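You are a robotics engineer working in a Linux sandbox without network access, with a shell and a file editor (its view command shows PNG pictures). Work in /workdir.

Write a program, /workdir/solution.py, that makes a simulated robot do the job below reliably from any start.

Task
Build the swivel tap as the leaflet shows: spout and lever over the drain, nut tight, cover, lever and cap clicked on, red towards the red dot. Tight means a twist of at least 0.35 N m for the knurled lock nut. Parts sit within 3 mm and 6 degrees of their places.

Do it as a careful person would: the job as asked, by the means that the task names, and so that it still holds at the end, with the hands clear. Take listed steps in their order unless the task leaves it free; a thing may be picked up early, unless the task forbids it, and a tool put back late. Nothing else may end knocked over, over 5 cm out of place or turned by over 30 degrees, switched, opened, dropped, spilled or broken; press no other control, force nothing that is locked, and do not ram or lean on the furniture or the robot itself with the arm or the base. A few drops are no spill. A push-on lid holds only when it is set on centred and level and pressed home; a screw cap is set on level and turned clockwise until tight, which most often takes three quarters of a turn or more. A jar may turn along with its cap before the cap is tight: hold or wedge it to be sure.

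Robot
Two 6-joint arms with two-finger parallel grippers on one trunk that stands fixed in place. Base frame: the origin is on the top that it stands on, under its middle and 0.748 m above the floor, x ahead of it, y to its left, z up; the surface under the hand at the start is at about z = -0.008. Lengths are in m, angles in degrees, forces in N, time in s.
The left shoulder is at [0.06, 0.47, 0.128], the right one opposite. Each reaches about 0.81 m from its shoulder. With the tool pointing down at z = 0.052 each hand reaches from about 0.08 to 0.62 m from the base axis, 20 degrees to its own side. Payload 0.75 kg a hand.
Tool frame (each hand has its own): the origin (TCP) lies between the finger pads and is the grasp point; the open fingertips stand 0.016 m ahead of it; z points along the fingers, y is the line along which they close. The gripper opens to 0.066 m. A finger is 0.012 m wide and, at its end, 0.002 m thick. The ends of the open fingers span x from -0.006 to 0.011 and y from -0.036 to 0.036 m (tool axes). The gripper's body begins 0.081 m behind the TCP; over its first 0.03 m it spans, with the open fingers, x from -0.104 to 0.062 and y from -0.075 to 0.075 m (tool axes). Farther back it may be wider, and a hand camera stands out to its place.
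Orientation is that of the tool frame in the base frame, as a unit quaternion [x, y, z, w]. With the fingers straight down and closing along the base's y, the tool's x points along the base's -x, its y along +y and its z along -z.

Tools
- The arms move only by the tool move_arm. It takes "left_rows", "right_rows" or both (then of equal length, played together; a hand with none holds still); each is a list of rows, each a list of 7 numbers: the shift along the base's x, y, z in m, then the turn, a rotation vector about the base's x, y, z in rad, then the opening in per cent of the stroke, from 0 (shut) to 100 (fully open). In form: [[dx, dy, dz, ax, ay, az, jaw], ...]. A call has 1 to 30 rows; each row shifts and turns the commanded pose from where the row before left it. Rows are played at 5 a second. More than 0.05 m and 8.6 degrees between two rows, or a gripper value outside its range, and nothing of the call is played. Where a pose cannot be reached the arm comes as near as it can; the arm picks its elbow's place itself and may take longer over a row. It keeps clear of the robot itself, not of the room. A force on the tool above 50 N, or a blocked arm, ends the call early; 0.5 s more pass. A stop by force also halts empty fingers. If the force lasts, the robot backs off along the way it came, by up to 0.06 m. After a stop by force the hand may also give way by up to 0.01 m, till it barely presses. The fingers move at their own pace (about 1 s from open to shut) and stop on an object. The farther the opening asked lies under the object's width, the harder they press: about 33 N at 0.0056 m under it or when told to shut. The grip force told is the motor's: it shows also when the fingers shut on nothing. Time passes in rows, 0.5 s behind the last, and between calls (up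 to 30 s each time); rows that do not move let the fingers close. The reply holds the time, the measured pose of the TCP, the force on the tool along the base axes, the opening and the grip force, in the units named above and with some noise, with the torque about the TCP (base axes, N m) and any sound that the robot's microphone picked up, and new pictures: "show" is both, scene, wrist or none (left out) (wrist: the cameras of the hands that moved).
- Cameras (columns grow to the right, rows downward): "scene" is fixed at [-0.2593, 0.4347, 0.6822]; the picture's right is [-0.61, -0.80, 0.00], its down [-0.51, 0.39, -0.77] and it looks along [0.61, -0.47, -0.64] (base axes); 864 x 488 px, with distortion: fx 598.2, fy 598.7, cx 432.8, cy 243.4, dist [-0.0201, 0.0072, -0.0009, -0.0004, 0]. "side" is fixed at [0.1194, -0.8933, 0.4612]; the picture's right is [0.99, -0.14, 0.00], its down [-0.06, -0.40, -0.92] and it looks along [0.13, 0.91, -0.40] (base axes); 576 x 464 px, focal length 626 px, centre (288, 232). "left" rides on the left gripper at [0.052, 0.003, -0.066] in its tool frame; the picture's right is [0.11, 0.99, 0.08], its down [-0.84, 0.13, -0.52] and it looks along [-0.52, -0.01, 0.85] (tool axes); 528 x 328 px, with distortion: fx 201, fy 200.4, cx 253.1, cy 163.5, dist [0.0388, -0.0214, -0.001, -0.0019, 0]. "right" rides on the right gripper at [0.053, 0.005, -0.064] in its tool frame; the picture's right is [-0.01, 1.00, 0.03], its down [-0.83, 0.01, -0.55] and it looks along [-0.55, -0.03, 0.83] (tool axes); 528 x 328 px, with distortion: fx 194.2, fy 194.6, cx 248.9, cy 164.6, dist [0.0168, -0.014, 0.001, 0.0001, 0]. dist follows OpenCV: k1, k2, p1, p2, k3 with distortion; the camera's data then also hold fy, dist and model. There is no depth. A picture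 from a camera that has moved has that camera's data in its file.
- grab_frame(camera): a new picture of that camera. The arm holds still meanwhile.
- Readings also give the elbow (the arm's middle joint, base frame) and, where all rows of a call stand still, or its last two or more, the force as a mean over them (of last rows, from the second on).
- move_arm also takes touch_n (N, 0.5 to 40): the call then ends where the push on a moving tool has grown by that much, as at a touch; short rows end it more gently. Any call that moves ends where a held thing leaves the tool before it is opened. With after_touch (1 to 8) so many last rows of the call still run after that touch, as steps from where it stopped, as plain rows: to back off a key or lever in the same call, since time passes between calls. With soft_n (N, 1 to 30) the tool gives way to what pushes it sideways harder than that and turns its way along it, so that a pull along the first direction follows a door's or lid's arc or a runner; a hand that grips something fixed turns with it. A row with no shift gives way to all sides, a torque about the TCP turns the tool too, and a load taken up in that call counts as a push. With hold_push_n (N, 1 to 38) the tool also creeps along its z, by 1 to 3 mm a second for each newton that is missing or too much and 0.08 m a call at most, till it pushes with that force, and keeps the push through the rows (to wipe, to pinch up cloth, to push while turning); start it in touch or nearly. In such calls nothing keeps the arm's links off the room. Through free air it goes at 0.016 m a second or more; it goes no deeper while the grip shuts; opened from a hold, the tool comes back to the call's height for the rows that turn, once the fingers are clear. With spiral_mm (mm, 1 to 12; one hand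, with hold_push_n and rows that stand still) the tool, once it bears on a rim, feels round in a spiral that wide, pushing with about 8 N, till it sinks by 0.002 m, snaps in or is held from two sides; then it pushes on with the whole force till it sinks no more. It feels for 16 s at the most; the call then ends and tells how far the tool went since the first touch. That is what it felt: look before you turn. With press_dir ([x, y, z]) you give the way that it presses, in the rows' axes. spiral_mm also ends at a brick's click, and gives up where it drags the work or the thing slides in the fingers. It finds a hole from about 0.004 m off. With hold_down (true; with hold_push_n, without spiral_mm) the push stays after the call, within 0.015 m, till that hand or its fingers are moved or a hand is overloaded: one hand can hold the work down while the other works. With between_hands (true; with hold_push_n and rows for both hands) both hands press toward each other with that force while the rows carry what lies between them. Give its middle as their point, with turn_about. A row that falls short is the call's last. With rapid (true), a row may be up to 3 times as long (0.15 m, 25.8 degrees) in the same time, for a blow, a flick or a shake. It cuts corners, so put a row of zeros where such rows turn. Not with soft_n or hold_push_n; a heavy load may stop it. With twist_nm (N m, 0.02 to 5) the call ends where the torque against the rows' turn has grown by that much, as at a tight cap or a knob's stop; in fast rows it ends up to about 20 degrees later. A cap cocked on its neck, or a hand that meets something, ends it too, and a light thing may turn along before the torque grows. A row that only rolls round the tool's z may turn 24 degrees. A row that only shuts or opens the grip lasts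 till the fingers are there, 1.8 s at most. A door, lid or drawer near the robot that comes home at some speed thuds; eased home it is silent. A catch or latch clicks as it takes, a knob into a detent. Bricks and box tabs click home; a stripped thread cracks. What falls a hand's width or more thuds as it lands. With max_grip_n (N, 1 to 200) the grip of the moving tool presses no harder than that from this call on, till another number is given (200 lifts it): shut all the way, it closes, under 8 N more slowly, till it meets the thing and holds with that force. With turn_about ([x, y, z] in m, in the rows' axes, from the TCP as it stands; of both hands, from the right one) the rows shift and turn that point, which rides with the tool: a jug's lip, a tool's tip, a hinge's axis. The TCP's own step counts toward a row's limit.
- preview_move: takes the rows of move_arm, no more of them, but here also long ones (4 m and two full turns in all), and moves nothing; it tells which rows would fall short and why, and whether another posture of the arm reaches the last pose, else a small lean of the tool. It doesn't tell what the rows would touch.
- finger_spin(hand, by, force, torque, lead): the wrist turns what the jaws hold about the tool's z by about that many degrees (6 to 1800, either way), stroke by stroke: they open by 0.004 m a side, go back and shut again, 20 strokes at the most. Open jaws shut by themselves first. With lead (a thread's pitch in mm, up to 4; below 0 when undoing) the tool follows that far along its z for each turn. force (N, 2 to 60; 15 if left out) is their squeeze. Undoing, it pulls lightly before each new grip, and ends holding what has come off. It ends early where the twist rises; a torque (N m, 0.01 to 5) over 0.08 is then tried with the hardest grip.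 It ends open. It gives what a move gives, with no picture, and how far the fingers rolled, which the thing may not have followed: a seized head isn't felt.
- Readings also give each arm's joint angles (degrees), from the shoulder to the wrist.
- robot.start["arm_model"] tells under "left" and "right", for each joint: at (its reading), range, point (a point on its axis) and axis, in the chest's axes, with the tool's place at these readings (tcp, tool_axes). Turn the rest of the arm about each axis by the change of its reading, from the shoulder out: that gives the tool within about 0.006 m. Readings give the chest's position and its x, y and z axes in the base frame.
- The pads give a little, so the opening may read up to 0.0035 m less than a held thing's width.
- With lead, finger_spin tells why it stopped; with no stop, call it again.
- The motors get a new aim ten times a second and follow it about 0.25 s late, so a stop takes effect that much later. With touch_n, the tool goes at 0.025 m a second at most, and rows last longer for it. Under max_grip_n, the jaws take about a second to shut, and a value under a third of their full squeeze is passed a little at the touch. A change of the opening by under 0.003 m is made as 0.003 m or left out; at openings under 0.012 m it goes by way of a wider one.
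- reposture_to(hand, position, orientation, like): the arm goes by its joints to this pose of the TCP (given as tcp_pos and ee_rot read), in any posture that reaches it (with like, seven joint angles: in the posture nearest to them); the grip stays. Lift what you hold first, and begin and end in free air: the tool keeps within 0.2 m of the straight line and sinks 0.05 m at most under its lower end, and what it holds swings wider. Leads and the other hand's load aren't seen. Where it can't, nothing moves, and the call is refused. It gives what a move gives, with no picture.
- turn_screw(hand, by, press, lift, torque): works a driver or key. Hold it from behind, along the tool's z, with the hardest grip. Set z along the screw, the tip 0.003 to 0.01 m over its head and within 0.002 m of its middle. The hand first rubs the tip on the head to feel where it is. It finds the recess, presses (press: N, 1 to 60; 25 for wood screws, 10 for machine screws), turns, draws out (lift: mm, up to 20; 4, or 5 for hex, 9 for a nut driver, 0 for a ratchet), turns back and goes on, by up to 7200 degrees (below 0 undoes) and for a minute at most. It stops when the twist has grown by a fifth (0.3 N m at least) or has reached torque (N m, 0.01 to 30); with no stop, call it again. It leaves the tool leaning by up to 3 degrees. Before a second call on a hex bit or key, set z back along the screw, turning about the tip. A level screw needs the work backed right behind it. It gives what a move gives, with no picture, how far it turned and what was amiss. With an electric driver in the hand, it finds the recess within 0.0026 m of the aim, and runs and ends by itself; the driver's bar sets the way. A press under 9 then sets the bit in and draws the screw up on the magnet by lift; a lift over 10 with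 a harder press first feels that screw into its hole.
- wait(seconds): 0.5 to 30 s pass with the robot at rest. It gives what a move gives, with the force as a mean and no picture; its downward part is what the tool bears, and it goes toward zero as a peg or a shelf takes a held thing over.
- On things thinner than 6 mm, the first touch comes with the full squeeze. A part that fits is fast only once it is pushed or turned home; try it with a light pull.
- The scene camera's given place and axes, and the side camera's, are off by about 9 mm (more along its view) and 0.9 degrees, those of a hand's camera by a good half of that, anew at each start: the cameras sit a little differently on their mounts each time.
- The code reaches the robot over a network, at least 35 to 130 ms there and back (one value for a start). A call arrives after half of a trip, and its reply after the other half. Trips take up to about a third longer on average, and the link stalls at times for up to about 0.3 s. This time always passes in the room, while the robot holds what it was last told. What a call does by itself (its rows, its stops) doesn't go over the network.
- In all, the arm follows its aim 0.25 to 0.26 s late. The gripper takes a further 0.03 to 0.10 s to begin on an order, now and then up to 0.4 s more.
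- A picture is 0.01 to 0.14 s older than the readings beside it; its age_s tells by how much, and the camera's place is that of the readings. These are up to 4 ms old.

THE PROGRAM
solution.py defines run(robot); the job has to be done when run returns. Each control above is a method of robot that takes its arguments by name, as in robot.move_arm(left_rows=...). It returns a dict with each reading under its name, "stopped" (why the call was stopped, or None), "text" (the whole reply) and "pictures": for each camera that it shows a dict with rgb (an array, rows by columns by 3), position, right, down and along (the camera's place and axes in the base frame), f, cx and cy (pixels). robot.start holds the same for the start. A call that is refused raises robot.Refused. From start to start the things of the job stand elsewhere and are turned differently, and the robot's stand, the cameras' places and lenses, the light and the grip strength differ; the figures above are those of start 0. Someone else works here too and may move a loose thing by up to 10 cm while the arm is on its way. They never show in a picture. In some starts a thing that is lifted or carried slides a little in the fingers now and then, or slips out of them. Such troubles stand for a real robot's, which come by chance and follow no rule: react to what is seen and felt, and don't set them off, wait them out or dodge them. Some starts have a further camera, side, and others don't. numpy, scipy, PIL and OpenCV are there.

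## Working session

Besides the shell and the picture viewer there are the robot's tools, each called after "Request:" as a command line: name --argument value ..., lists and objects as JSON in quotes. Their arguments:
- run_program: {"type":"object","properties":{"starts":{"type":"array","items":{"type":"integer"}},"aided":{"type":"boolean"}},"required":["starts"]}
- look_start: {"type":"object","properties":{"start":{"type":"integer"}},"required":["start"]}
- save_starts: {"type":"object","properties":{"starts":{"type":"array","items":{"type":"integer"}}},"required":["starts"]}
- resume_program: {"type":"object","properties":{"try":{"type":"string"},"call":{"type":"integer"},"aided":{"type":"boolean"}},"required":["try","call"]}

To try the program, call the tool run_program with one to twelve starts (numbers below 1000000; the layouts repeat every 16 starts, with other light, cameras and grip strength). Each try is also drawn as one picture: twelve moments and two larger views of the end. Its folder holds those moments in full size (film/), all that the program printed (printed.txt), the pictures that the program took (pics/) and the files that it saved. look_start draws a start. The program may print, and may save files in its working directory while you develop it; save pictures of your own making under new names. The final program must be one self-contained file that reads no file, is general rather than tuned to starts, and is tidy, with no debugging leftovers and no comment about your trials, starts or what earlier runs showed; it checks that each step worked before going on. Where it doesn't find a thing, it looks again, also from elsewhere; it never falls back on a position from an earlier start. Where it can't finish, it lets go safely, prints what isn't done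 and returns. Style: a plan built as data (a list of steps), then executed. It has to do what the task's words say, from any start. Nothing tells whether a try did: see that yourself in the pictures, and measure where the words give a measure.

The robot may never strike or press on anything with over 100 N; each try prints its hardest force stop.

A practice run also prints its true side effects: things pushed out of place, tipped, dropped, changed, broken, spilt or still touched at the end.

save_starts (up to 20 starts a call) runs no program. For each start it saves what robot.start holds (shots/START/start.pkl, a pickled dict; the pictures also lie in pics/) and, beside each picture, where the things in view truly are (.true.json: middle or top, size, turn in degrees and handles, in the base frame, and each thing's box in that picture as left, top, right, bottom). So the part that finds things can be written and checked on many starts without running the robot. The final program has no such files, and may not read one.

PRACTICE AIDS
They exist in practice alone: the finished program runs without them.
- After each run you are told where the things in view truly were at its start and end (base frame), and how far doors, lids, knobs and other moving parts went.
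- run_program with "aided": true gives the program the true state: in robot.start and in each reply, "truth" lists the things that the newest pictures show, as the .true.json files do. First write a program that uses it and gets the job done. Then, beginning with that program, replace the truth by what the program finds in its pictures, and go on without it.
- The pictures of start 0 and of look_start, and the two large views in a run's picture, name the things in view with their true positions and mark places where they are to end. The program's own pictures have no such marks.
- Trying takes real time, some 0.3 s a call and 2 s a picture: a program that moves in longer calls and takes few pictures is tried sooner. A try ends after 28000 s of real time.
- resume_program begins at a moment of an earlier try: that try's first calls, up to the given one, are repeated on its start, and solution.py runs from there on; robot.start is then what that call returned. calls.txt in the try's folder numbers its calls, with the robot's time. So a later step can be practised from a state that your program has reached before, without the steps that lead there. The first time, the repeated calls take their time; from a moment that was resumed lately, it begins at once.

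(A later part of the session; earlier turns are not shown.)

```bash
cd /workdir; ls; ls src dev | head -120; wc -l src/*.py; tail -80 solution.py
```

```text
__pycache__
build.sh
dev
mont.py
pics
release.py
runs
shots
solution.py
src
start0
state.sh
dev:
aid.py
aid2.py
cal5.pkl
core.py
dbg.py
e1.py
e10.py
e11.py
e2.py
e3.py
e4.py
e5.py
e6.py
e7.py
e8.py
e9.py
ed.py
ef.py
h.py
last0.py
last6.py
off.py
r471.py
sum.py
sv.py
t1.py
t10.py
t11.py
t12.py
t13.py
t14.py
t15.py
t16.py
t17.py
t18.py
t19.py
t2.py
t20.py
t21.py
t22.py
t23.py
t24.py
t25.py
t26.py
t27.py
t28.py
t29.py
t3.py
t30.py
t31.py
t32.py
t33.py
t34.py
t35.py
t36.py
t4.py
t40.py
t41.py
t42.py
t5.py
t6.py
t7.py
t8.py
t9.py
x1.py
x2.py
x3.py
xlib.py

src:
10_geometry.py
20_shapes.py
30_vision.py
40_arm.py
50_calib.py
55_table.py
57_finding.py
58_tumbled.py
60_cell.py
65_search.py
70_grasps.py
75_picking.py
77_righting.py
80_handling.py
90_plan.py
   118 src/10_geometry.py
   299 src/20_shapes.py
   228 src/30_vision.py
   229 src/40_arm.py
    65 src/50_calib.py
    38 src/55_table.py
   128 src/57_finding.py
    84 src/58_tumbled.py
   172 src/60_cell.py
    92 src/65_search.py
   110 src/70_grasps.py
   102 src/75_picking.py
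   135 src/77_righting.py
   368 src/80_handling.py
    84 src/90_plan.py
  2252 total
def dump(cell,name,*more):
    _P(open(name,'wb')).dump((cell,more,REC.count(),list(REC.start['pictures'])))
_trace=trace
def trace(*a):
    if a[0]=='dump': dump(a[1],f'drop_{REC.count()}.pkl',*a[2:],None)
    else: _trace(*a)
def truly(c,out=print):
    REC.grab_frame(camera='scene'); u=c.plate.unit; o=[]
    for t in REC.truth:
        if t['name'] in SHAPES:
            P=true_pose(t,u); l=c.plate.local(P[:3,3])
            if length(l[:2])<30: o.append((l[2],f"{t['name'].split()[-1]} z{l[2]:.1f}"+(f" a{wrap(heading(P)-heading(c.plate.pose))/DEG:.0f}" if SHAPES[t['name']].keyed else '')+(f" t{t['tilt']}" if t['tilt'] else '')))
    out('   TRUE',', '.join(s for _,s in sorted(o)))
def run(robot):
    r=Rec(robot); t0=time.time(); c=None
    try:
        if STATE: c,(i0,)=restore(); i0=FIRST or i0
        else: c=Cell(r); i0=0
        for i,(name,do,*f) in list(enumerate(PLAN))[i0:LAST]:
            if i: checkpoint(c,i)
            for k in range(ATTEMPTS):
                try: do(c,*f); print('DONE',name,r.count(),round(time.time()-t0)); truly(c); break
                except Trouble as e: say('TROUBLE',r.count(),str(e)[:70]); recover(c)
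            else: say('GAVE UP',name); c.clear(); break
            if not i: print('plate',c.plate.position,c.plate.unit,c.red_side,len(c.loose))
    except Exception: say(traceback.format_exc()[-500:])
    finally: r.save()
    say('calls',r.count(),'t',round(time.time()-t0))
    if c and c.plate: truly(c,say)
LAST=99; FIRST=0
def toss(cell,shape,mode,rng):
    """leaves a part in an odd pose"""
    part=locate(cell,shape); best=None
    for arm in cell.arms:
        c=grasp_costs(cell,arm,part,80*MM,[part])
        if mode=='flip' and shape is not SPOUT: c=c+20*(np.abs(PITCHES)<29*DEG)
        for k in np.argsort(c,axis=None)[:6]:
            i,j=np.unravel_index(k,c.shape); hold=hold_on(part,YAWS[i],PITCHES[j])
            if not np.isfinite(c[i,j]): continue
            for _ in range(150):
                if mode=='edge': spot=cell.plate.world([rng.uniform(-150,0),rng.choice([-1,1])*rng.uniform(66,84),0])
                elif mode=='plate': spot=cell.plate.world([rng.uniform(-140,-80),rng.uniform(-45,45),0])
                elif mode=='tap': spot=cell.plate.world([rng.uniform(-12,12),rng.uniform(-12,12),0])
                else: spot=cell.table.spots[rng.integers(len(cell.table.spots))]
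                if mode in('flip','side'):
                    if abs(spot[1])>0.33 or spot[0]<0.2 or cell.clearance(spot[None])<60*MM: continue
                    A=hand_axes(arm,spot,rng.choice([-90,90,0 if shape is SPOUT else 90])*DEG,rng.uniform(0,20)*DEG,rng.choice([-1,1])*rng.uniform(*((85,110) if mode=='flip' else (70,90)))*DEG)
                else: A=hand_axes(arm,spot,rng.uniform(-3,3),rng.uniform(0,20)*DEG)
                T=frame(spot+UP*{'flip':.12,'side':.085,'tap':.17}.get(mode,rng.uniform(.04,.09)+hold[2,3]),A); P=T@inverse(hold)
                if arm.room(T)<3*DEG: continue
                pts=np.vstack([to_world(T,hand_skin(STROKE)),part.at(P).skin()])
                if pts[:,2].min()<cell.level+10*MM or cell.clearance(pts,[part])<12*MM or cell.table.distance(pts).min()<0: continue
                cost=c[i,j]-(lean(P)*20 if mode=='flip' else 0)
                if not best or cost<best[0]: best=cost,Leg(0,arm,hold,shape.grip.width*part.unit,P)
    if not best: raise Trouble('no toss')
    leg=best[1]; arm=leg.arm; pick(cell,part,leg); cell.travel(arm,leg.goal@inverse(arm.load.pose))
    arm.set_jaw(STROKE); cell.lost_at,arm.load=arm.held.position,None
    arm.rise(50*MM)
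def tilt_of(cell,shape,place):
    t=min((t for t in REC.log[-1][2].get('truth',[]) if SHAPES.get(t['name']) is shape),key=lambda t:length(t['centre']-place),default=None)
    return t and t['tilt']
def erect(cell,shape,o):
    for k in range(4):
        part=locate(cell,shape); o.append(f'{REC.count()}:{lean(part.pose)/DEG:.0f}/{tilt_of(cell,shape,part.middle)}')
        if part.upright: break
        checkpoint(cell,shape.name); stand_up(cell,part)
def run(robot):
    r=Rec(robot); cell=Cell(r); cell.survey(); checkpoint(cell,1)
    seed=int(r.start['truth'][0]['centre'][0]*1000)+SEED; rng=np.random.default_rng(seed)
    for shape in [CAP,LEVER,COVER,NUT,CARTRIDGE,SPOUT,RING]:
        mode=rng.choice(['edge','tap'] if shape is RING else MODES); o=[]
        try:
            try: toss(cell,shape,mode,rng)
            except Trouble as e: o.append(str(e)[-50:]); recover(cell)
            checkpoint(cell,shape.name); erect(cell,shape,o)
        except Trouble as e: o.append(str(e)[:60]); recover(cell)
        except Exception: say(traceback.format_exc()[-300:]); recover(cell)
        say(shape.name,mode,*o)
    r.save()
SEED=0; MODES=['flip','flip','flip','side','edge']
```

```bash
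cd /workdir; wc -c src/*.py; cat src/10_geometry.py src/20_shapes.py
```

```text
  3012 src/10_geometry.py
 12125 src/20_shapes.py
 11109 src/30_vision.py
 10681 src/40_arm.py
  2853 src/50_calib.py
  1863 src/55_table.py
  6202 src/57_finding.py
  4499 src/58_tumbled.py
  7845 src/60_cell.py
  4300 src/65_search.py
  5386 src/70_grasps.py
  4485 src/75_picking.py
  6427 src/77_righting.py
 16970 src/80_handling.py
  3434 src/90_plan.py
101191 total
"""Builds the swivel tap of the leaflet.

The plate and the parts are known by their edges and are measured by fitting those edges to
the pictures. The plate serves as the target on which the arms' joint readings and camera
mounts are calibrated. Poses are 4 x 4 matrices in the base frame; lengths are in metres,
except those of shapes, which are nominal millimetres, scaled by the measured size of the kit.
"""
import itertools
from contextlib import suppress
from dataclasses import dataclass, replace

import cv2
import numpy as np
from scipy.ndimage import binary_opening, distance_transform_edt, map_coordinates, maximum_filter
from scipy.optimize import least_squares
from scipy.spatial.transform import Rotation

MM = 0.001
DEG = np.pi / 180
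UP = np.array([0.0, 0.0, 1.0])


class Trouble(Exception):
    """A step did not go as it should."""


# ---------------------------------------------------------------- geometry

def turn(vector):
    return Rotation.from_rotvec(np.array(vector, float)).as_matrix()


def turn_of(matrix):
    return Rotation.from_matrix(matrix[:3, :3]).as_rotvec()


def about_x(angle):
    c, s = np.cos(angle), np.sin(angle)
    return np.array([[1, 0, 0], [0, c, -s], [0, s, c]])


def about_y(angle):
    c, s = np.cos(angle), np.sin(angle)
    return np.array([[c, 0, s], [0, 1, 0], [-s, 0, c]])


def about_z(angle):
    c, s = np.cos(angle), np.sin(angle)
    return np.array([[c, -s, 0], [s, c, 0], [0, 0, 1]])


def frame(position=(0, 0, 0), axes=np.eye(3)):
    pose = np.eye(4)
    pose[:3, :3] = axes
    pose[:3, 3] = position
    return pose


def inverse(pose):
    return frame(-pose[:3, :3].T @ pose[:3, 3], pose[:3, :3].T)


def to_world(pose, points):
    return np.asarray(points) @ pose[:3, :3].T + pose[:3, 3]


def to_local(pose, points):
    return (np.asarray(points) - pose[:3, 3]) @ pose[:3, :3]


def raised(pose, height):
    return frame(UP * height) @ pose


def step_pose(step):
    """The pose of a six-vector: shift, then rotation vector."""
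    return frame(step[:3], turn(step[3:]))


def pose_step(pose):
    return np.r_[pose[:3, 3], turn_of(pose)]


def gap(pose, goal):
    """Shift and rotation vector, in base axes, that lead from pose to goal."""
    return np.r_[goal[:3, 3] - pose[:3, 3], turn_of(goal[:3, :3] @ pose[:3, :3].T)]


def between(pose, goal, share):
    step = gap(pose, goal) * share
    return frame(pose[:3, 3] + step[:3], turn(step[3:]) @ pose[:3, :3])


def heading(pose):
    return np.arctan2(pose[1, 0], pose[0, 0])


def lean(pose):
    return np.arccos(np.clip(pose[2, 2], -1, 1))


def wrap(angle):
    return (angle + np.pi) % (2 * np.pi) - np.pi


def length(vectors):
    return np.linalg.norm(vectors, axis=-1)


def spread(shift_mm, turn_deg):
    """A six-vector from millimetres and degrees, each one number or three."""
    return np.r_[np.ones(3) * shift_mm * MM, np.ones(3) * turn_deg * DEG]


def lattice(*axes):
    return np.stack(np.meshgrid(*axes, indexing="ij"), -1).reshape(-1, len(axes))


# ---------------------------------------------------------------- shapes

def arc(radius, z, x=0.0, y=0.0, span=(0, 360), pitch=2.5):
    """Points and tangents along a level circle."""
    count = max(int((span[1] - span[0]) * DEG * radius / pitch), 4)
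    angle = (span[0] + (span[1] - span[0]) * (np.arange(count) + 0.5) / count) * DEG
    c, s = np.cos(angle), np.sin(angle)
    return np.stack([x + radius * c, y + radius * s, z + 0 * c, -s, c, 0 * c], 1)


def line(start, end, pitch=2.5):
    """Points and tangents along a straight edge."""
    way = np.subtract(end, start, dtype=float)
    count = max(int(length(way) / pitch), 2)
    points = start + way * ((np.arange(count) + 0.5) / count)[:, None]
    return np.hstack([points, np.tile(way / length(way), (count, 1))])


def mirrored(*edges):
    edges = np.vstack(edges)
    return np.vstack([edges, edges * [1, -1, 1, 1, -1, 1]])


def slab_span(start, way, low, high):
    """Where rays enter and leave the space between two bounds."""
    way = np.where(np.abs(way) < 1e-9, 1e-9, way)
    first, second = (low - start) / way, (high - start) / way
    return np.minimum(first, second), np.maximum(first, second)


@dataclass
class Tube:
    """An upright cylinder, hollow if it has a bore."""
    radius: float
    low: float
    high: float
    bore: float = 0.0
    outlined: bool = True

    def outline(self, eye):
        distance = length(eye[:2])
        if not self.outlined or distance < 1.3 * self.radius:
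            return []
        sides = np.arctan2(eye[1], eye[0]) + np.array([-1, 1]) * np.arccos(self.radius / distance)
        feet = self.radius * np.stack([np.cos(sides), np.sin(sides)], 1)
        return [line((*foot, self.low + 1), (*foot, self.high - 1)) for foot in feet]

    def hides(self, points, eye, margin):
        way = eye - points
        a = (way[:, :2] ** 2).sum(1) + 1e-9
        b = (way[:, :2] * points[:, :2]).sum(1)

        def crossing(radius):
            root = np.sqrt(np.maximum(b * b - a * ((points[:, :2] ** 2).sum(1) - radius ** 2), 0))
            return (-b - root) / a, (-b + root) / a

        enter, leave = crossing(self.radius + margin)
        first, last = slab_span(points[:, 2], way[:, 2], self.low - margin, self.high + margin)
        enter, leave = np.maximum(enter, first).clip(0, 1), np.minimum(leave, last).clip(0, 1)
        hidden = leave > enter
        if self.bore > max(margin, 0):
            first, last = crossing(self.bore - margin)
            hidden &= (enter < first) | (leave > last)
        return hidden

    def skin(self):
        return np.vstack([arc(self.radius, z, pitch=12)[:, :3] for z in (self.low, self.high)])

    def distance(self, points):
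        out = length(points[..., :2]) - self.radius
        over = np.maximum(points[..., 2] - self.high, self.low - points[..., 2])
        return np.hypot(out.clip(0), over.clip(0)) + np.maximum(out, over).clip(None, 0)


class Dome(Tube):
    """A tube whose outside is rounded off all the way from low to high."""

    def outline(self, eye):
        bend = self.high - self.low
        rim = arc(self.radius - bend, self.low, pitch=1.5)
        outward = rim[:, :2] / (self.radius - bend)
        out, over = outward @ eye[:2] - self.radius + bend, eye[2] - self.low
        slope = np.arctan2(over, out) - np.arccos((bend / np.hypot(over, out)).clip(0, 1))
        rim[:, :3] += bend * np.c_[outward * np.cos(slope)[:, None], np.sin(slope)]
        return [rim[slope > 0]]

    def hides(self, points, eye, margin):
        return super().hides(points, eye, margin - 0.3 * (self.high - self.low) * (margin < 0))


@dataclass
class Block:
    """A box between two corners."""
    low: tuple
    high: tuple

    def outline(self, eye):
        return []

    def hides(self, points, eye, margin):
        low, high = np.subtract(self.low, margin), np.add(self.high, margin)
        first, last = slab_span(points, eye - points, low, high)
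        return last.min(1).clip(0, 1) > first.max(1).clip(0, 1)

    def skin(self):
        return lattice(*[np.linspace(a, b, int((b - a) / 16) + 2)
                         for a, b in zip(self.low, self.high)])

    def distance(self, points):
        out = np.maximum(points - self.high, self.low - points)
        return length(out.clip(0)) + out.max(-1).clip(None, 0)


@dataclass
class Grip:
    """How a part is held: across this width, the fingertips this far above its underside.

    A heavy arm is held by its flat sides, so far out from the axis that the part balances.
    """
    width: float
    tips: float
    out: float = 0.0


@dataclass(eq=False)
class Shape:
    """A part stands on its origin; its arm, handle or lug points along -x. Keyed: not round.

    The edges of the underside count only where it has tipped over.
    """
    name: str
    edges: list
    solids: list
    grip: Grip = None
    keyed: bool = False
    underside: list = ()

    @property
    def height(self):
        return max(solid.skin()[:, 2].max() for solid in self.solids)

    def skin(self):
        return np.vstack([solid.skin() for solid in self.solids])


@dataclass(eq=False)
class Thing:
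    """A shape at a pose; unit is the true length of its nominal millimetre."""
    shape: Shape
    pose: np.ndarray
    unit: float

    @property
    def position(self):
        return self.pose[:3, 3]

    def at(self, pose):
        return replace(self, pose=pose)

    def world(self, points):
        return to_world(self.pose, np.asarray(points) * self.unit)

    def skin(self):
        return self.world(self.shape.skin())

    @property
    def middle(self):
        return self.skin().mean(0)

    @property
    def upright(self):
        return lean(self.pose) < 1 * DEG

    def resting(self, level):
        """This thing, raised or lowered until its lowest point is at that level."""
        return self.at(raised(self.pose, level - self.skin()[:, 2].min()))

    def local(self, points):
        return to_local(self.pose, points) / self.unit

    def hides(self, points, eye, margin):
        points, eye = self.local(points), self.local(eye)
        hidden = np.zeros(len(points), bool)
        for solid in self.shape.solids:
            hidden |= solid.hides(points, eye, margin)
        return hidden

    def distance(self, points):
        points = self.local(points)
        return np.min([solid.distance(points) for solid in self.shape.solids], 0) * self.unit

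    def edges(self, eye, others=()):
        """Points and tangents of the edges that can be seen from eye."""
        outlines = [edge for solid in self.shape.solids for edge in solid.outline(self.local(eye))]
        underside = self.shape.underside if lean(self.pose) > 45 * DEG else ()
        edges = np.vstack([*self.shape.edges, *outlines, *underside])
        points = self.world(edges[:, :3])
        hidden = self.hides(points, eye, -0.3)
        for other in others:
            hidden |= other.hides(points, eye, 1.0) & (other.distance(points) > 1.5 * MM)
            hidden |= other.hides(points, eye, -0.3)
        return points[~hidden], edges[~hidden, 3:] @ self.pose[:3, :3].T


PLATE_THICKNESS = 10.0
DOT = np.array([-20.0, 48.0, 0.2])
DRAIN = np.array([-118.0, 0.0, 2.0])

PLATE = Shape(
    "plate",
    [mirrored(line((-155, 69.5, 0), (44, 69.5, 0), 5), arc(8.8, DOT[2], *DOT[:2])),
     line((-159.6, -64, 0), (-159.6, 64, 0), 5), line((49, -64, 0), (49, 64, 0), 5),
     arc(14.7, DRAIN[2], DRAIN[0], pitch=3), arc(21.9, 0.5, DRAIN[0], pitch=4),
     arc(26.9, 35.8, pitch=4), arc(15.5, 102.5, span=(-160, 160))],
    [Block((-159.6, -69.5, -PLATE_THICKNESS), (49, 69.5, 0)), Tube(33, 0, 4, outlined=False),
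     Tube(26.9, 0, 35.8, outlined=False), Tube(20.45, 36, 88), Tube(18, 88, 102.5, 15.5, False)])
RING = Shape(
    "slide ring", [arc(27, 7.7), arc(21, 7.7), arc(27, 0.5), arc(21, 0.5)], [Tube(27, 0, 7.7, 21)],
    Grip(54, 1.5))
SPOUT = Shape(
    "spout",
    [arc(26.8, 40), arc(21, 40), mirrored(line((-30, 14.2, 35.8), (-125, 14.2, 35.8), 4)),
     line((-133.3, -8, 35.8), (-133.3, 8, 35.8))],
    [Tube(27, 0, 40, 21, False), Block((-133.5, -14.4, 19.8), (-23, 14.4, 35.8)),
     Block((-128, -9, 0), (-108, 9, 19.8))],
    Grip(28.8, 17, out=46), keyed=True,
    underside=[arc(26.8, 0), arc(21, 0), arc(10, 1, -118), line((27, 0, 1), (27, 0, 39)),
               mirrored(line((-30, 14.2, 19.8), (-125, 14.2, 19.8), 3))])
CARTRIDGE = Shape(
    "cartridge",
    [arc(14.1, 0), arc(15.1, 12.4), arc(15.1, 34.2), arc(10.7, 45.8),
     line((-4, -4, 60), (-4, 4, 60), 1), line((4, -4, 60), (4, 4, 60), 1),
     line((-18.5, -3, 28.5), (-18.5, 3, 28.5), 1),
     mirrored(line((-4, 4, 60), (4, 4, 60), 1), line((-15.5, 3, 28.5), (-18.5, 3, 28.5), 1),
              line((-4, 4, 47), (-4, 4, 59), 1.5), line((4, 4, 47), (4, 4, 59), 1.5),
              line((-18.5, 3, 22), (-18.5, 3, 28), 1.5))],
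    [Tube(15.1, 3, 34.2), Tube(10.7, 34.2, 45.8), Block((-4, -4, 45.8), (4, 4, 60)),
     Block((-18.5, -3, 21), (-15, 3, 28.5)), Tube(14.1, 0, 3, outlined=False)],
    Grip(21, 35.5), keyed=True)
NUT = Shape(
    "lock nut", [arc(22.6, 15), arc(10.75, 15, pitch=1.5), arc(22.6, 0)],
    [Tube(22.6, 0, 15, 18), Tube(20, 12.2, 15, 10.75, False)], Grip(46, 2), underside=[arc(18, 0)])
COVER = Shape(
    "cover", [arc(26.5, 0), arc(11, 25, pitch=1.2)],
    [Tube(26.5, 0, 18.2, 24), Dome(26.5, 18.2, 24.4, 11)], Grip(54, 4), underside=[arc(24, 0)])
LEVER = Shape(
    "lever",
    [arc(22.9, 22, span=(-140, 140)), arc(25, 19.6, span=(-140, 140), pitch=4), arc(25, 0),
     arc(3.9, 26.3, pitch=1.5), mirrored(line((-25, 11.3, 21.8), (-81, 11.3, 21), 3)),
     line((-87.2, -7, 21), (-87.2, 7, 21))],
    [Tube(25, 0, 19.6), Tube(22.9, 19.6, 22, outlined=False), Tube(3, 22, 28, outlined=False),
     Block((-87.2, -11.9, 15), (-22, 11.9, 21))],
    Grip(50, 4), keyed=True,
    underside=[arc(4.8, 0, pitch=1.5), mirrored(line((-26, 11.6, 15), (-81, 11.6, 15), 3))])
CAP = Shape(
    "cap",
    [arc(9.45, 8.2, pitch=1.5), arc(9.5, 0, pitch=1.5), line((-7.5, 0, 9.4), (7.5, 0, 9.4), 0.8)],
    [Tube(9.5, 0, 8.2), Tube(6, 8.2, 9.5, outlined=False)], Grip(19, 2), keyed=True,
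    underside=[arc(4, 0, pitch=1)])
KIT = [RING, RING, NUT, COVER, SPOUT, CARTRIDGE, CAP, LEVER]


def hand_skin(width):
    """Points on the fingers, the camera, the gripper's body and the wrist, in the tool frame."""
    finger = np.vstack([lattice(np.linspace(0.356 * z - 7, 12.4 - 0.19 * z, 3),
                                [0, min(9.5 - 0.467 * z, 35)], [z])
                        for z in (16, 8, 0, -10, -25, -40, -60)]) + [0, width / 2 / MM, 0]
    blocks = [Block((35, -22, -80), (75, 22, -58)), Block((-104, -75, -96), (62, 75, -81))]
    wrist = [arc(45, z, pitch=30)[:, :3] for z in (-130, -170, -210, -240)]
    return np.vstack([finger, finger * [1, -1, 1], *[b.skin() for b in blocks], *wrist]) * MM


def finger_blocks(width):
    """Both fingers as solids in the tool frame."""
    y = width / 2 / MM
    spans = [(z, sorted([side * y, side * (y + 9.5 - 0.467 * z)]))
             for z in (6, -6, -20, -36, -54) for side in (-1, 1)]
    return Shape("fingers", [], [Block((0.356 * z - 7, low, z), (12.4 - 0.19 * z, high, 0.87 * z + 11))
                                 for z, (low, high) in spans])


def finger_shape(width):
    """The straight outlines of both fingers in the tool frame, at an opening of width metres."""
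    y = width / 2 / MM
    edges = [line((9.54, y + 0.53, 14), (17.0, y + 18.73, -25), 1.5)]
    if width > 25 * MM:
        edges += [line((8, y - 0.2, 15), (0, y - 0.2, 15), 1.3),
                  line((-1, y - 0.2, 15), (-18.8, y + 4.66, -35), 1.8)]
    return Shape("fingers", [mirrored(*edges)], [])


def finger_outlines(width):
    """Polygons in the tool frame that cover the fingers as their own camera sees them."""
    corners = np.array([(-23.5, 6, -48), (-1, -0.2, 15), (9.2, -0.2, 15), (19.5, 25.5, -39),
                        (21, 70, -38), (-10, 70, -60)]) * MM + [0, width / 2, 0]
    outline = np.vstack([np.linspace(a, b, 12) for a, b in zip(corners, corners[1:])])
    return outline, outline * [1, -1, 1]
```

```bash
cd /workdir; cat src/58_tumbled.py src/65_search.py src/77_righting.py
```

```text
# ---------------------------------------------------------------- finding fallen parts

ROLLS = np.array([0, 20, 50, 90, 160, 180]) * DEG
LAYER = 6 * MM
# points inside each part, which show its tints whichever way it lies
CORES = {
    RING: [(arc(24, 4, pitch=12), BLACK)],
    SPOUT: [(line((-28, 0, 26), (-125, 0, 26), 12), CHROME)],
    CARTRIDGE: [(arc(5, 6), (-0.2, -0.3, 0)), (arc(5, 28), WHITE), (arc(1, 55), BRASS)],
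    NUT: [(arc(19, 7.5, pitch=12), BRASS)],
    COVER: [(arc(19, 15, pitch=12), CHROME)],
    LEVER: [(arc(12, 12, pitch=12), CHROME), (line((-30, 0, 18), (-82, 0, 18), 10), CHROME)],
    CAP: [(arc(2, 5, 0, 6), RED), (arc(2, 5, 0, -6), BLUE)],
}


def postures(shape):
    """Axes for all the ways in which a part may come to rest. A long one rests on its far end."""
    if shape in (SPOUT, LEVER):
        ways = lattice(np.arange(0, 360, 3) * DEG, np.array([0, 90, -90, 180]) * DEG)
        return [about_z(yaw) @ about_y(-7 * DEG * abs(np.sin(0.85 * roll))) @ about_x(roll)
                for yaw, roll in ways]
    rolls = ROLLS[ROLLS < 100 * DEG] if shape is RING else ROLLS
    ways = lattice(np.arange(0, 360, 12) * DEG, rolls, np.arange(3 if shape is CAP else 1) * 2.1)
    return [about_z(yaw) @ about_x(roll) @ about_z(spin) for yaw, roll, spin in ways]


def rough_poses(pool, part, chart, levels, allowed):
    """Lays the part in every posture over the allowed cells. Gives the likeliest of each kind."""
    layers = [chart.points(levels[0] + index * LAYER) for index in range(14)]
    fields = np.float32([pooled(pool.views, points, lambda view, at: edge_field(view.sample(at), 0.7))
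                         for points in layers]).reshape(-1, 2)
    tints = np.float32([pooled(pool.views, points, pool.tints_at) for points in layers])
    likenesses = [likeness(tints, wanted).ravel() for _, wanted in CORES[part.shape]]

    def read(values, cells, points):
        steps = np.round((points - levels[0] * UP) / [chart.pitch, chart.pitch, LAYER]).astype(int)
        offsets = steps @ [1, allowed.shape[1], allowed.size]
        return values.take(cells[:, None] + offsets, 0, mode="wrap")

    found = []
    for axes, level in itertools.product(postures(part.shape), levels):
        laid, cells = part.at(frame(axes=axes)).resting(level), np.flatnonzero(allowed)
        tinted = np.mean([read(values, cells, laid.world(core[:, :3])).mean(1)
                          for values, (core, _) in zip(likenesses, CORES[part.shape])], 0)
        cells, tinted = cells[tinted >= 0.5 * tinted.max()], tinted[tinted >= 0.5 * tinted.max()]
        points, tangents = laid.edges(0.3 * UP)
        scores = -np.tensordot(read(fields, cells, points), doubled(tangents)) * tinted ** 0.5
        place = chart.places.reshape(-1, 2)[cells[scores.argmax()]]
        found.append((scores.max() / len(points), laid.at(frame((*place, 0)) @ laid.pose)))
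    kinds = [], [], []  # standing, lying and upside down
    for _, laid in sorted(found, key=lambda each: -each[0]):
        kind = kinds[round(lean(laid.pose) / (90 * DEG))]
        if len(kind) < 10 and all(length(laid.middle - other.middle) > 8 * MM
                                  or laid.pose[:3, 2] @ other.pose[:3, 2] < 0.9 for other in kind):
            kind.append(laid)
    return sum(kinds, [])


def confirmed(views, thing, others):
    """The share of a thing's edges that the views confirm, alike for edges of all directions."""
    shown, matched = 10 * np.eye(2), np.zeros((2, 2))
    for view in views:
        own = fit_edges([view], thing, spread(0.3, 0), (2.5, 1.5), others).thing
        _, pixels, normals = view.outline(own, others)
        if len(pixels):
            offsets, contrast = view.nearest_edges(pixels, normals, 1.5)
            ways = normals @ view.pose[:2, :2].T
            shown += ways.T @ ways
            matched += ways.T * ((np.abs(offsets) < 0.7) & (contrast > 4)) @ ways
    return np.sqrt(max(np.linalg.det(matched), 0) / np.linalg.det(shown))


def fit_fallen(pool, part, freedom, others):
    """Fits a part that may lie in any way. Gives (merit, part)."""
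    views = pool.nearest(part.middle)
    if not views:
        return 0, part
    part = fit_edges(views, part, freedom, (6, 4, 3, 2, 1.5), others, frame(part.middle)).thing
    tinted = [likeness(pooled(views, part.world(core[None, :, :3]), pool.tints_at), wanted).mean()
              for core, wanted in CORES[part.shape]]
    return confirmed(views, part, others) * np.mean(tinted) ** 0.5, part


# ---------------------------------------------------------------- parts gone astray

SEARCH_VIEWS = [(-100, 0, 0, 0.27), (0, 0, 0, 0.27), (100, 0, 0, 0.27)]
CLOSE_VIEWS = [(90, 0, -18, 0.17), (0, 0, 0, 0.17), (-90, 0, 18, 0.17)]
SECOND_SURVEY = [(0.36, 0.42, -45), (0.42, 0.20, -60), (0.34, 0.08, -130), (0.20, 0.05, -40),
                 (0.22, 0.33, -150)]
STANDING = spread((3, 3, 1), (0.05, 0.05, 4))  # the freedom of a fit to an upright part
TUMBLED = spread(3, 6)


def around(place, reach):
    return place[:2] - reach, place[:2] + reach


def sweeps(cell):
    """Pooled views and their area: first of where a part was lost, then of the whole table."""
    if cell.lost_at is not None:
        place, cell.lost_at = cell.lost_at * [1, 1, 0], None
        arm = cell.nearer_hand(place)
        cell.park(cell.other(arm))
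        if views := cell.look_at(arm, place, SEARCH_VIEWS):
            yield Pool(views), around(place, 0.2)
    for stations in (SURVEY, SECOND_SURVEY):
        views = []
        for arm in cell.arms:
            cell.park(cell.other(arm))
            views += cell.look_over(arm, stations)
        yield Pool(views), WHOLE_TABLE


def lying_anyhow(cell, pool, shape, area):
    """Fits of a part in any posture on the table, the plate or the tap, as (merit, part)."""
    part, chart = Thing(shape, frame(), cell.plate.unit), Chart(*area, 2 * MM)
    points = chart.points(cell.plate.position[2] + 4 * MM)
    allowed = (cell.table.distance(points) > -20 * MM) & (cell.clearance(points[..., None, :]) > 0)
    seeds = rough_poses(pool, part, chart, [cell.level, cell.plate.position[2]], allowed)
    if length(chart.places - cell.plate.position[:2]).min() < 30 * MM:
        seeds += [part.at(cell.on_axis(height)) for height in range(36, 156, 6)
                  if cell.on_axis(height)[2, 3] < cell.top + 5 * MM]
    return [fit_fallen(pool, seed, TUMBLED, cell.things) for seed in seeds]


def guesses(cell, shape):
    """Places at which a missing part may be, looking farther afield as they run out."""
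    for pool, area in sweeps(cell):
        merit, part = best_of(pool.candidates(shape, Chart(*area, 2 * MM), cell.level,
                                              cell.plate.unit, cell.things + cell.stand))
        trace("upright?", float(merit), part and part.position)
        if merit > 0.3:
            yield part.middle
        for merit, part in sorted(lying_anyhow(cell, pool, shape, area), key=lambda each: -each[0]):
            if merit > 0.3:
                trace("guess", float(merit), part.middle, float(lean(part.pose) / DEG))
                yield part.middle


def look_closely(cell, shape, place):
    """How well a part fits close views of that place, and how it lies there."""
    arm = cell.nearer_arm(place)
    cell.park(cell.other(arm))
    views = cell.look_at(arm, place, CLOSE_VIEWS)
    trace("dump", cell, shape, "close", place, views)
    if not views:
        return 0, None
    pool = Pool(views)
    merit, part = best_of(lying_anyhow(cell, pool, shape, around(place, 0.09)))
    level = min(cell.level, cell.plate.position[2], key=lambda level: abs(level - part.position[2]))
    level = level if part.position[2] < level + 8 * MM else part.position[2]
    _, upright = best_of(pool.candidates(shape, Chart(*around(part.position, 0.04), 2 * MM), level,
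                                         part.unit, cell.things))
    trace("close", float(merit), part.position, float(lean(part.pose) / DEG), truth_of(part), upright and float(fit_fallen(pool, upright, STANDING, cell.things)[0]))
    if upright and fit_fallen(pool, upright, STANDING, cell.things)[0] > merit - 0.05:
        return merit, upright
    return merit, part


def locate(cell, shape):
    """A loose part of that shape. What has gone astray is sought nearby, then everywhere."""
    for part in cell.loose:
        if part.shape is shape:
            return part
    tried = []
    for place in guesses(cell, shape):
        if all(length(place - other) > 40 * MM for other in tried):
            tried.append(place)
            merit, part = look_closely(cell, shape, place)
            if merit > 0.38:
                cell.loose.insert(0, part)
                return part
    raise Trouble(f"the {shape.name} is not to be seen on the table")


# ---------------------------------------------------------------- standing fallen parts up

ROUND = [about_z(yaw) for yaw in YAWS]
SIDES, FACES = ROUND[::12], [about_x(np.pi / 2), about_x(-np.pi / 2)]


@dataclass
class Pinch:
    """A place to hold a part by, however it lies. Closings are axes with y along the width."""
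    middle: tuple
    width: float
    closings: list


PINCHES = {
    RING: [Pinch((0, 0, 4), 54, ROUND)],
    SPOUT: [Pinch((-48, 0, 28), 28.8, SIDES), Pinch((-48, 0, 28), 16, FACES)],
    CARTRIDGE: [Pinch((0, 0, 36), 30, ROUND)],
    NUT: [Pinch((0, 0, 7), 46, ROUND)],
    COVER: [Pinch((0, 0, 9), 54, ROUND)],
    LEVER: [Pinch((0, 0, 10), 50, ROUND), Pinch((-36, 0, 18), 6, FACES)],
    CAP: [Pinch((0, 0, 4), 19, ROUND)],
}


def least_tilt(part, pinch, hold):
    """The held part as upright as it gets close over the ground, with the hand clear of that."""
    skin = hand_skin(opening_for(pinch.width * part.unit))
    margins = np.where(skin[:, 2] < -0.05, 10 * MM, 1 * MM)
    axis = np.cross(UP, hold[:3, 2]) + 1e-3 * hold[:3, 0]
    for tilt in np.arange(0, 181, 4) * DEG:
        pose = part.at(frame(axes=turn(axis / length(axis) * tilt))).resting(0).pose
        fall = (margins - to_world(pose @ hold, skin)[:, 2]).max()
        allowed = 18 * MM if pinch.closings is not ROUND and tilt > 100 * DEG else 3 * MM
        if fall < allowed and lean(pose @ hold) > 105 * DEG:
            break
    return frame(UP * max(fall, 0) - part.at(pose).middle * [1, 1, 0]) @ pose


def pose_cost(cell, arm, tool, skin, part):
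    """How ill it suits to have the hand at that pose and to lift it from there."""
    room = min(arm.room(tool), arm.room(raised(tool, 60 * MM)))
    if room < 2 * DEG:
        return np.inf
    points = to_world(tool, skin)
    heights = points[:, 2] - cell.level
    tips = skin[:, 2] > 0
    nearest = min(cell.clearance(points[~tips], [part]), heights[~tips].min(),
                  3 * cell.clearance(points[tips], [part]), 6 * heights[tips].min())
    if nearest < 2 * MM:
        return np.inf
    crowding = max(20 * MM - cell.table.distance(points).min(), 0) / (5 * MM)
    return (12 * MM / nearest) ** 2 + 10 * DEG / room + crowding


def righting_holds(cell, part):
    """The holds by which a fallen part can be picked up, as (pinch, leg), its goal at the origin."""
    for pinch in PINCHES[part.shape]:
        width = pinch.width * part.unit
        skin = hand_skin(opening_for(width))
        for closing, pitch, depth in itertools.product(pinch.closings, range(0, 360, 5), (6, 3, 0)):
            axes = closing @ about_y(pitch * DEG) @ DOWN
            hold = frame(np.multiply(pinch.middle, part.unit), axes) @ frame(UP * depth * MM - PAD)
            tool = part.pose @ hold
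            if tool[2, 2] > -0.6 or part.distance(to_world(tool, skin)).min() < 2 * MM:
                continue
            for arm in cell.arms:
                if np.isfinite(cost := pose_cost(cell, arm, tool, skin, part)):
                    goal = least_tilt(part, pinch, hold)
                    fall = part.at(goal).middle[2] * (pinch.closings is not ROUND)
                    cost += (lean(goal) / (4 * DEG) + fall / (2 * MM) + 40 * tool[2, 1] ** 2
                             + 8 * tool[2, 0] ** 2 - 0.7 * depth)
                    yield pinch, Leg(cost, arm, hold, width, goal)


def righting_leg(cell, part):
    """The carry that leaves a fallen part nearest to upright on a bare place, and its pinch."""
    holds = sorted(righting_holds(cell, part), key=lambda each: each[1].cost)[:12]
    choices = []
    spots = [spot for side in (-1, 1) for spot in bare_spots(cell, part, [(0.3, 0.22 * side, 0)])]
    for (pinch, leg), spot, yaw in itertools.product(holds, spots, YAWS):
        goal = frame(spot, about_z(yaw)) @ leg.goal
        if leg.arm.room(goal @ leg.hold) < 0:
            continue
        skin = part.at(goal).skin()
        space = min(cell.clearance(skin, [part]), cell.table.distance(skin).min(), 60 * MM)
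        cost = pose_cost(cell, leg.arm, goal @ leg.hold, hand_skin(leg.width), part)
        if np.isfinite(cost):
            choices.append((leg.cost + cost - space / (5 * MM), pinch, replace(leg, goal=goal)))
    if not choices:
        raise Trouble(f"no hand can stand the {part.shape.name} up from where it lies")
    return min(choices, key=lambda choice: choice[0])[1:]


def roll_upright(arm, pinch):
    """Draws the held part over its edge on the table, so that it turns between the fingers."""
    part, tool = arm.held, arm.tool
    point = frame(arm.load.world(pinch.middle))
    axis = np.cross(part.pose[:3, 2], UP)
    axis, shares = axis / length(axis), np.linspace(0, 1, 25)
    turns = [turn(axis * lean(part.pose) * share) @ part.pose[:3, :3] for share in 0.9 * shares]
    heights = np.array([part.at(frame(axes=axes)).resting(0).world(pinch.middle)[2]
                        for axes in turns])
    way = np.cross(axis, UP)
    places = (part.world(pinch.middle) + np.outer(heights - heights[0], UP)
              + np.outer(np.cumsum(heights) * lean(part.pose) / len(shares), way))
    excess = max(np.pi - lean(tool) - 30 * DEG, 0)
    poses = [frame(place, turn(-axis * excess * share) @ tool[:3, :3])
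             for place, share in zip(places, shares)]
    arm.gentle = True
    for first in range(0, len(poses), 5):
        arm.guide(poses[first:first + 5], point, 2 * way - 5 * UP, max_grip_n=10)
        trace("roll", gap(poses[first + 4], arm.tool @ point), arm, truth_of(part))
        if gap(poses[first + 4], arm.tool @ point)[2] > 9 * MM:
            break


def stand_up(cell, part):
    """Turns a fallen part upright, or else nearer to that, and leaves it on the table."""
    pinch, leg = righting_leg(cell, part)
    arm = leg.arm
    trace("RIGHT", part, arm.name, float(leg.cost), float(lean(part.pose) / DEG), float(180 - lean(part.pose @ leg.hold) / DEG), float(180 - lean(leg.goal @ leg.hold) / DEG), float(lean(leg.goal) / DEG))
    pick(cell, part, leg)
    if lean(leg.goal) < 2 * DEG:
        return put_down(cell, arm, part.at(leg.goal).resting(cell.level).pose)
    lower(cell, arm, leg.goal)
    if pinch.closings is ROUND:
        roll_upright(arm, pinch)
    cell.lost_at, arm.load = arm.held.middle, None
    arm.set_jaw(opening_for(leg.width + 6 * MM))
    arm.move(raised(arm.tool @ frame(-45 * MM * UP), 10 * MM), 6 * MM)
    arm.jaw = 100.0
    arm.rise(60 * MM)
```

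Request:
run_program --starts '[2,5,9,12]' --aided true

```text
start 2: the program ran to its end; ended at 1720 s after 557 calls; force stops 0; side effects: none; picture: runs/043_start2/film.png
truly, at the start (base frame, m): slide ring middle [0.333, 0.157, -0.005], turned -50.0 degrees; chrome spout middle [0.425, 0.273, 0.01], turned 180.0 degrees; slide ring middle [0.112, 0.246, -0.005], turned 78.0 degrees; tap cartridge middle [0.407, -0.126, 0.02], turned -31.0 degrees; knurled lock nut middle [0.265, -0.295, -0.002], turned -82.0 degrees; dome cover middle [0.116, -0.216, 0.003], turned 13.0 degrees; tap lever middle [0.272, -0.116, 0.005], turned 155.0 degrees; index cap middle [0.237, -0.415, -0.004], turned -105.0 degrees; leaflet middle [0.601, -0.066, 0.121], turned -95.0 degrees
truly, at the end (base frame, m): slide ring middle [0.247, 0.1, -0.005], turned -25.0 degrees; chrome spout middle [0.214, -0.088, 0.01], turned -105.0 degrees; slide ring middle [0.112, 0.246, -0.005], turned 78.0 degrees; tap cartridge middle [0.307, -0.23, 0.004], turned -22.0 degrees; knurled lock nut middle [0.284, -0.157, -0.002], turned -131.0 degrees; dome cover middle [0.379, -0.267, 0.003], turned -154.0 degrees; tap lever middle [0.211, -0.284, 0.01], turned 7.0 degrees; index cap middle [0.431, -0.384, -0.004], turned 69.0 degrees; duct tape middle [0.489, -0.56, 0.014], turned -136.0 degrees; leaflet middle [0.601, -0.066, 0.121], turned -95.0 degrees
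truly, parts that move: plumbing toolbox lid turns from 0 (shut) to 105 (open) degrees: -0 at the start, -0 to -0 on the way, -0 at the end
cap flip 93:0/0
lever side the lever is not to be seen on the table
cover side 252:179/None 291:91/90 328:0/0
lock nut side 355:179/None 392:176/180 432:179/None 469:0/0
cartridge flip 497:89/90 the fingers do not get down beside the cartridge
spout edge 542:0/0
slide ring edge 557:0/0

start 5: the program ran to its end; ended at 1961 s after 594 calls; force stops 0; side effects: none; picture: runs/043_start5/film.png
truly, at the start (base frame, m): slide ring middle [0.152, 0.122, -0.005], turned 60.0 degrees; chrome spout middle [0.262, 0.389, 0.011], turned -34.0 degrees; slide ring middle [0.383, 0.17, -0.005], turned 20.0 degrees; tap cartridge middle [0.379, -0.092, 0.02], turned 33.0 degrees; knurled lock nut middle [0.261, -0.361, -0.001], turned 80.0 degrees; dome cover middle [0.225, -0.127, 0.003], turned -137.0 degrees; tap lever middle [0.35, -0.177, 0.005], turned 75.0 degrees; index cap middle [0.517, -0.189, -0.004], turned -154.0 degrees; leaflet middle [0.64, 0.067, 0.12], turned -89.0 degrees
truly, at the end (base frame, m): 
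truly, parts that move: plumbing toolbox lid turns from 0 (shut) to 105 (open) degrees: -0 at the start, -0 to -0 on the way, -0 at the end
cap side the cap is not to be seen on the table
lever flip 203:174/None 240:0/None
cover flip 269:177/None 304:0/None
lock nut flip 330:0/None
cartridge flip 368:90/None 403:91/None 441:0/None
spout side 468:90/None the spout is not to be seen on the table
slide ring edge 594:0/None

start 9: the program ran to its end; ended at 947 s after 299 calls; force stops 0; side effects: mx index on the floor; picture: runs/043_start9/film.png
truly, at the start (base frame, m): slide ring middle [0.092, 0.206, -0.001], turned -88.0 degrees; chrome spout middle [0.435, 0.197, 0.014], turned 131.0 degrees; slide ring middle [0.306, 0.462, -0.001], turned -20.0 degrees; tap cartridge middle [0.142, -0.206, 0.024], turned 15.0 degrees; knurled lock nut middle [0.352, -0.087, 0.002], turned -102.0 degrees; dome cover middle [0.111, 0.073, 0.007], turned 96.0 degrees; tap lever middle [0.282, -0.087, 0.008], turned -22.0 degrees; index cap middle [0.215, -0.22, -0.001], turned -92.0 degrees; duct tape middle [0.543, -0.482, 0.019], turned -66.0 degrees
truly, at the end (base frame, m): 
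truly, parts that move: plumbing toolbox lid turns from 0 (shut) to 105 (open) degrees: -0 at the start, -0 to -0 on the way, -0 at the end
cap flip the cap is not to be seen on the table
lever side 219:100/90 the fingers have missed the lever
cover edge the cover is not where it was seen 262:0/0
lock nut flip the left arm would meet the robot itself 269:0/0
cartridge flip the left arm would meet the robot itself 276:0/0
spout edge the left arm would meet the robot itself 283:0/0
slide ring tap 299:0/None

start 12: the program ran to its end; ended at 1783 s after 548 calls; force stops 0; side effects: none; picture: runs/043_start12/film.png
truly, at the start (base frame, m): slide ring middle [0.267, 0.108, -0.004], turned 57.0 degrees; chrome spout middle [0.36, -0.169, 0.011], turned 56.0 degrees; slide ring middle [0.294, 0.255, -0.004], turned -155.0 degrees; tap cartridge middle [0.186, -0.303, 0.021], turned 160.0 degrees; knurled lock nut middle [0.069, -0.249, -0.001], turned -77.0 degrees; dome cover middle [0.244, -0.416, 0.004], turned -96.0 degrees; tap lever middle [0.378, 0.169, 0.006], turned 164.0 degrees; index cap middle [0.032, -0.303, -0.003], turned -99.0 degrees; leaflet middle [0.583, -0.048, 0.124], turned -102.0 degrees; plumbing toolbox lid middle [0.728, 0.361, 0.157], turned to -0.0 degrees (shut 0.0, open 105.0)
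truly, at the end (base frame, m): slide ring middle [0.179, -0.098, -0.004], turned 108.0 degrees; chrome spout middle [0.173, 0.231, 0.013], turned 115.0 degrees; slide ring middle [0.294, 0.255, -0.004], turned -155.0 degrees; tap cartridge middle [0.247, -0.175, 0.01], turned 35.0 degrees; knurled lock nut middle [0.218, -0.141, -0.001], turned -31.0 degrees; dome cover middle [0.335, -0.322, 0.004], turned 41.0 degrees; tap lever middle [0.475, 0.415, 0.004], turned -42.0 degrees; index cap middle [0.28, -0.154, 0.001], turned 53.0 degrees; leaflet middle [0.504, -0.028, 0.02], turned -73.0 degrees; duct tape middle [0.439, -0.624, 0.018], turned -87.0 degrees
truly, parts that move: plumbing toolbox lid turns from 0 (shut) to 105 (open) degrees: -0 at the start, -0 to -0 on the way, -0 at the end
cap flip the cap is not to be seen on the table
lever side 200:170/176 stopped in row 5 (left hand): the held thing left the tool; 
cover flip 246:179/180 295:97/90 the fingers have missed the cover
lock nut edge 349:0/0
cartridge flip 375:83/85 the fingers do not get down beside the cartridge
spout edge 418:177/3 451:91/90 484:89/90 515:90/90
slide ring tap 548:0/0
```

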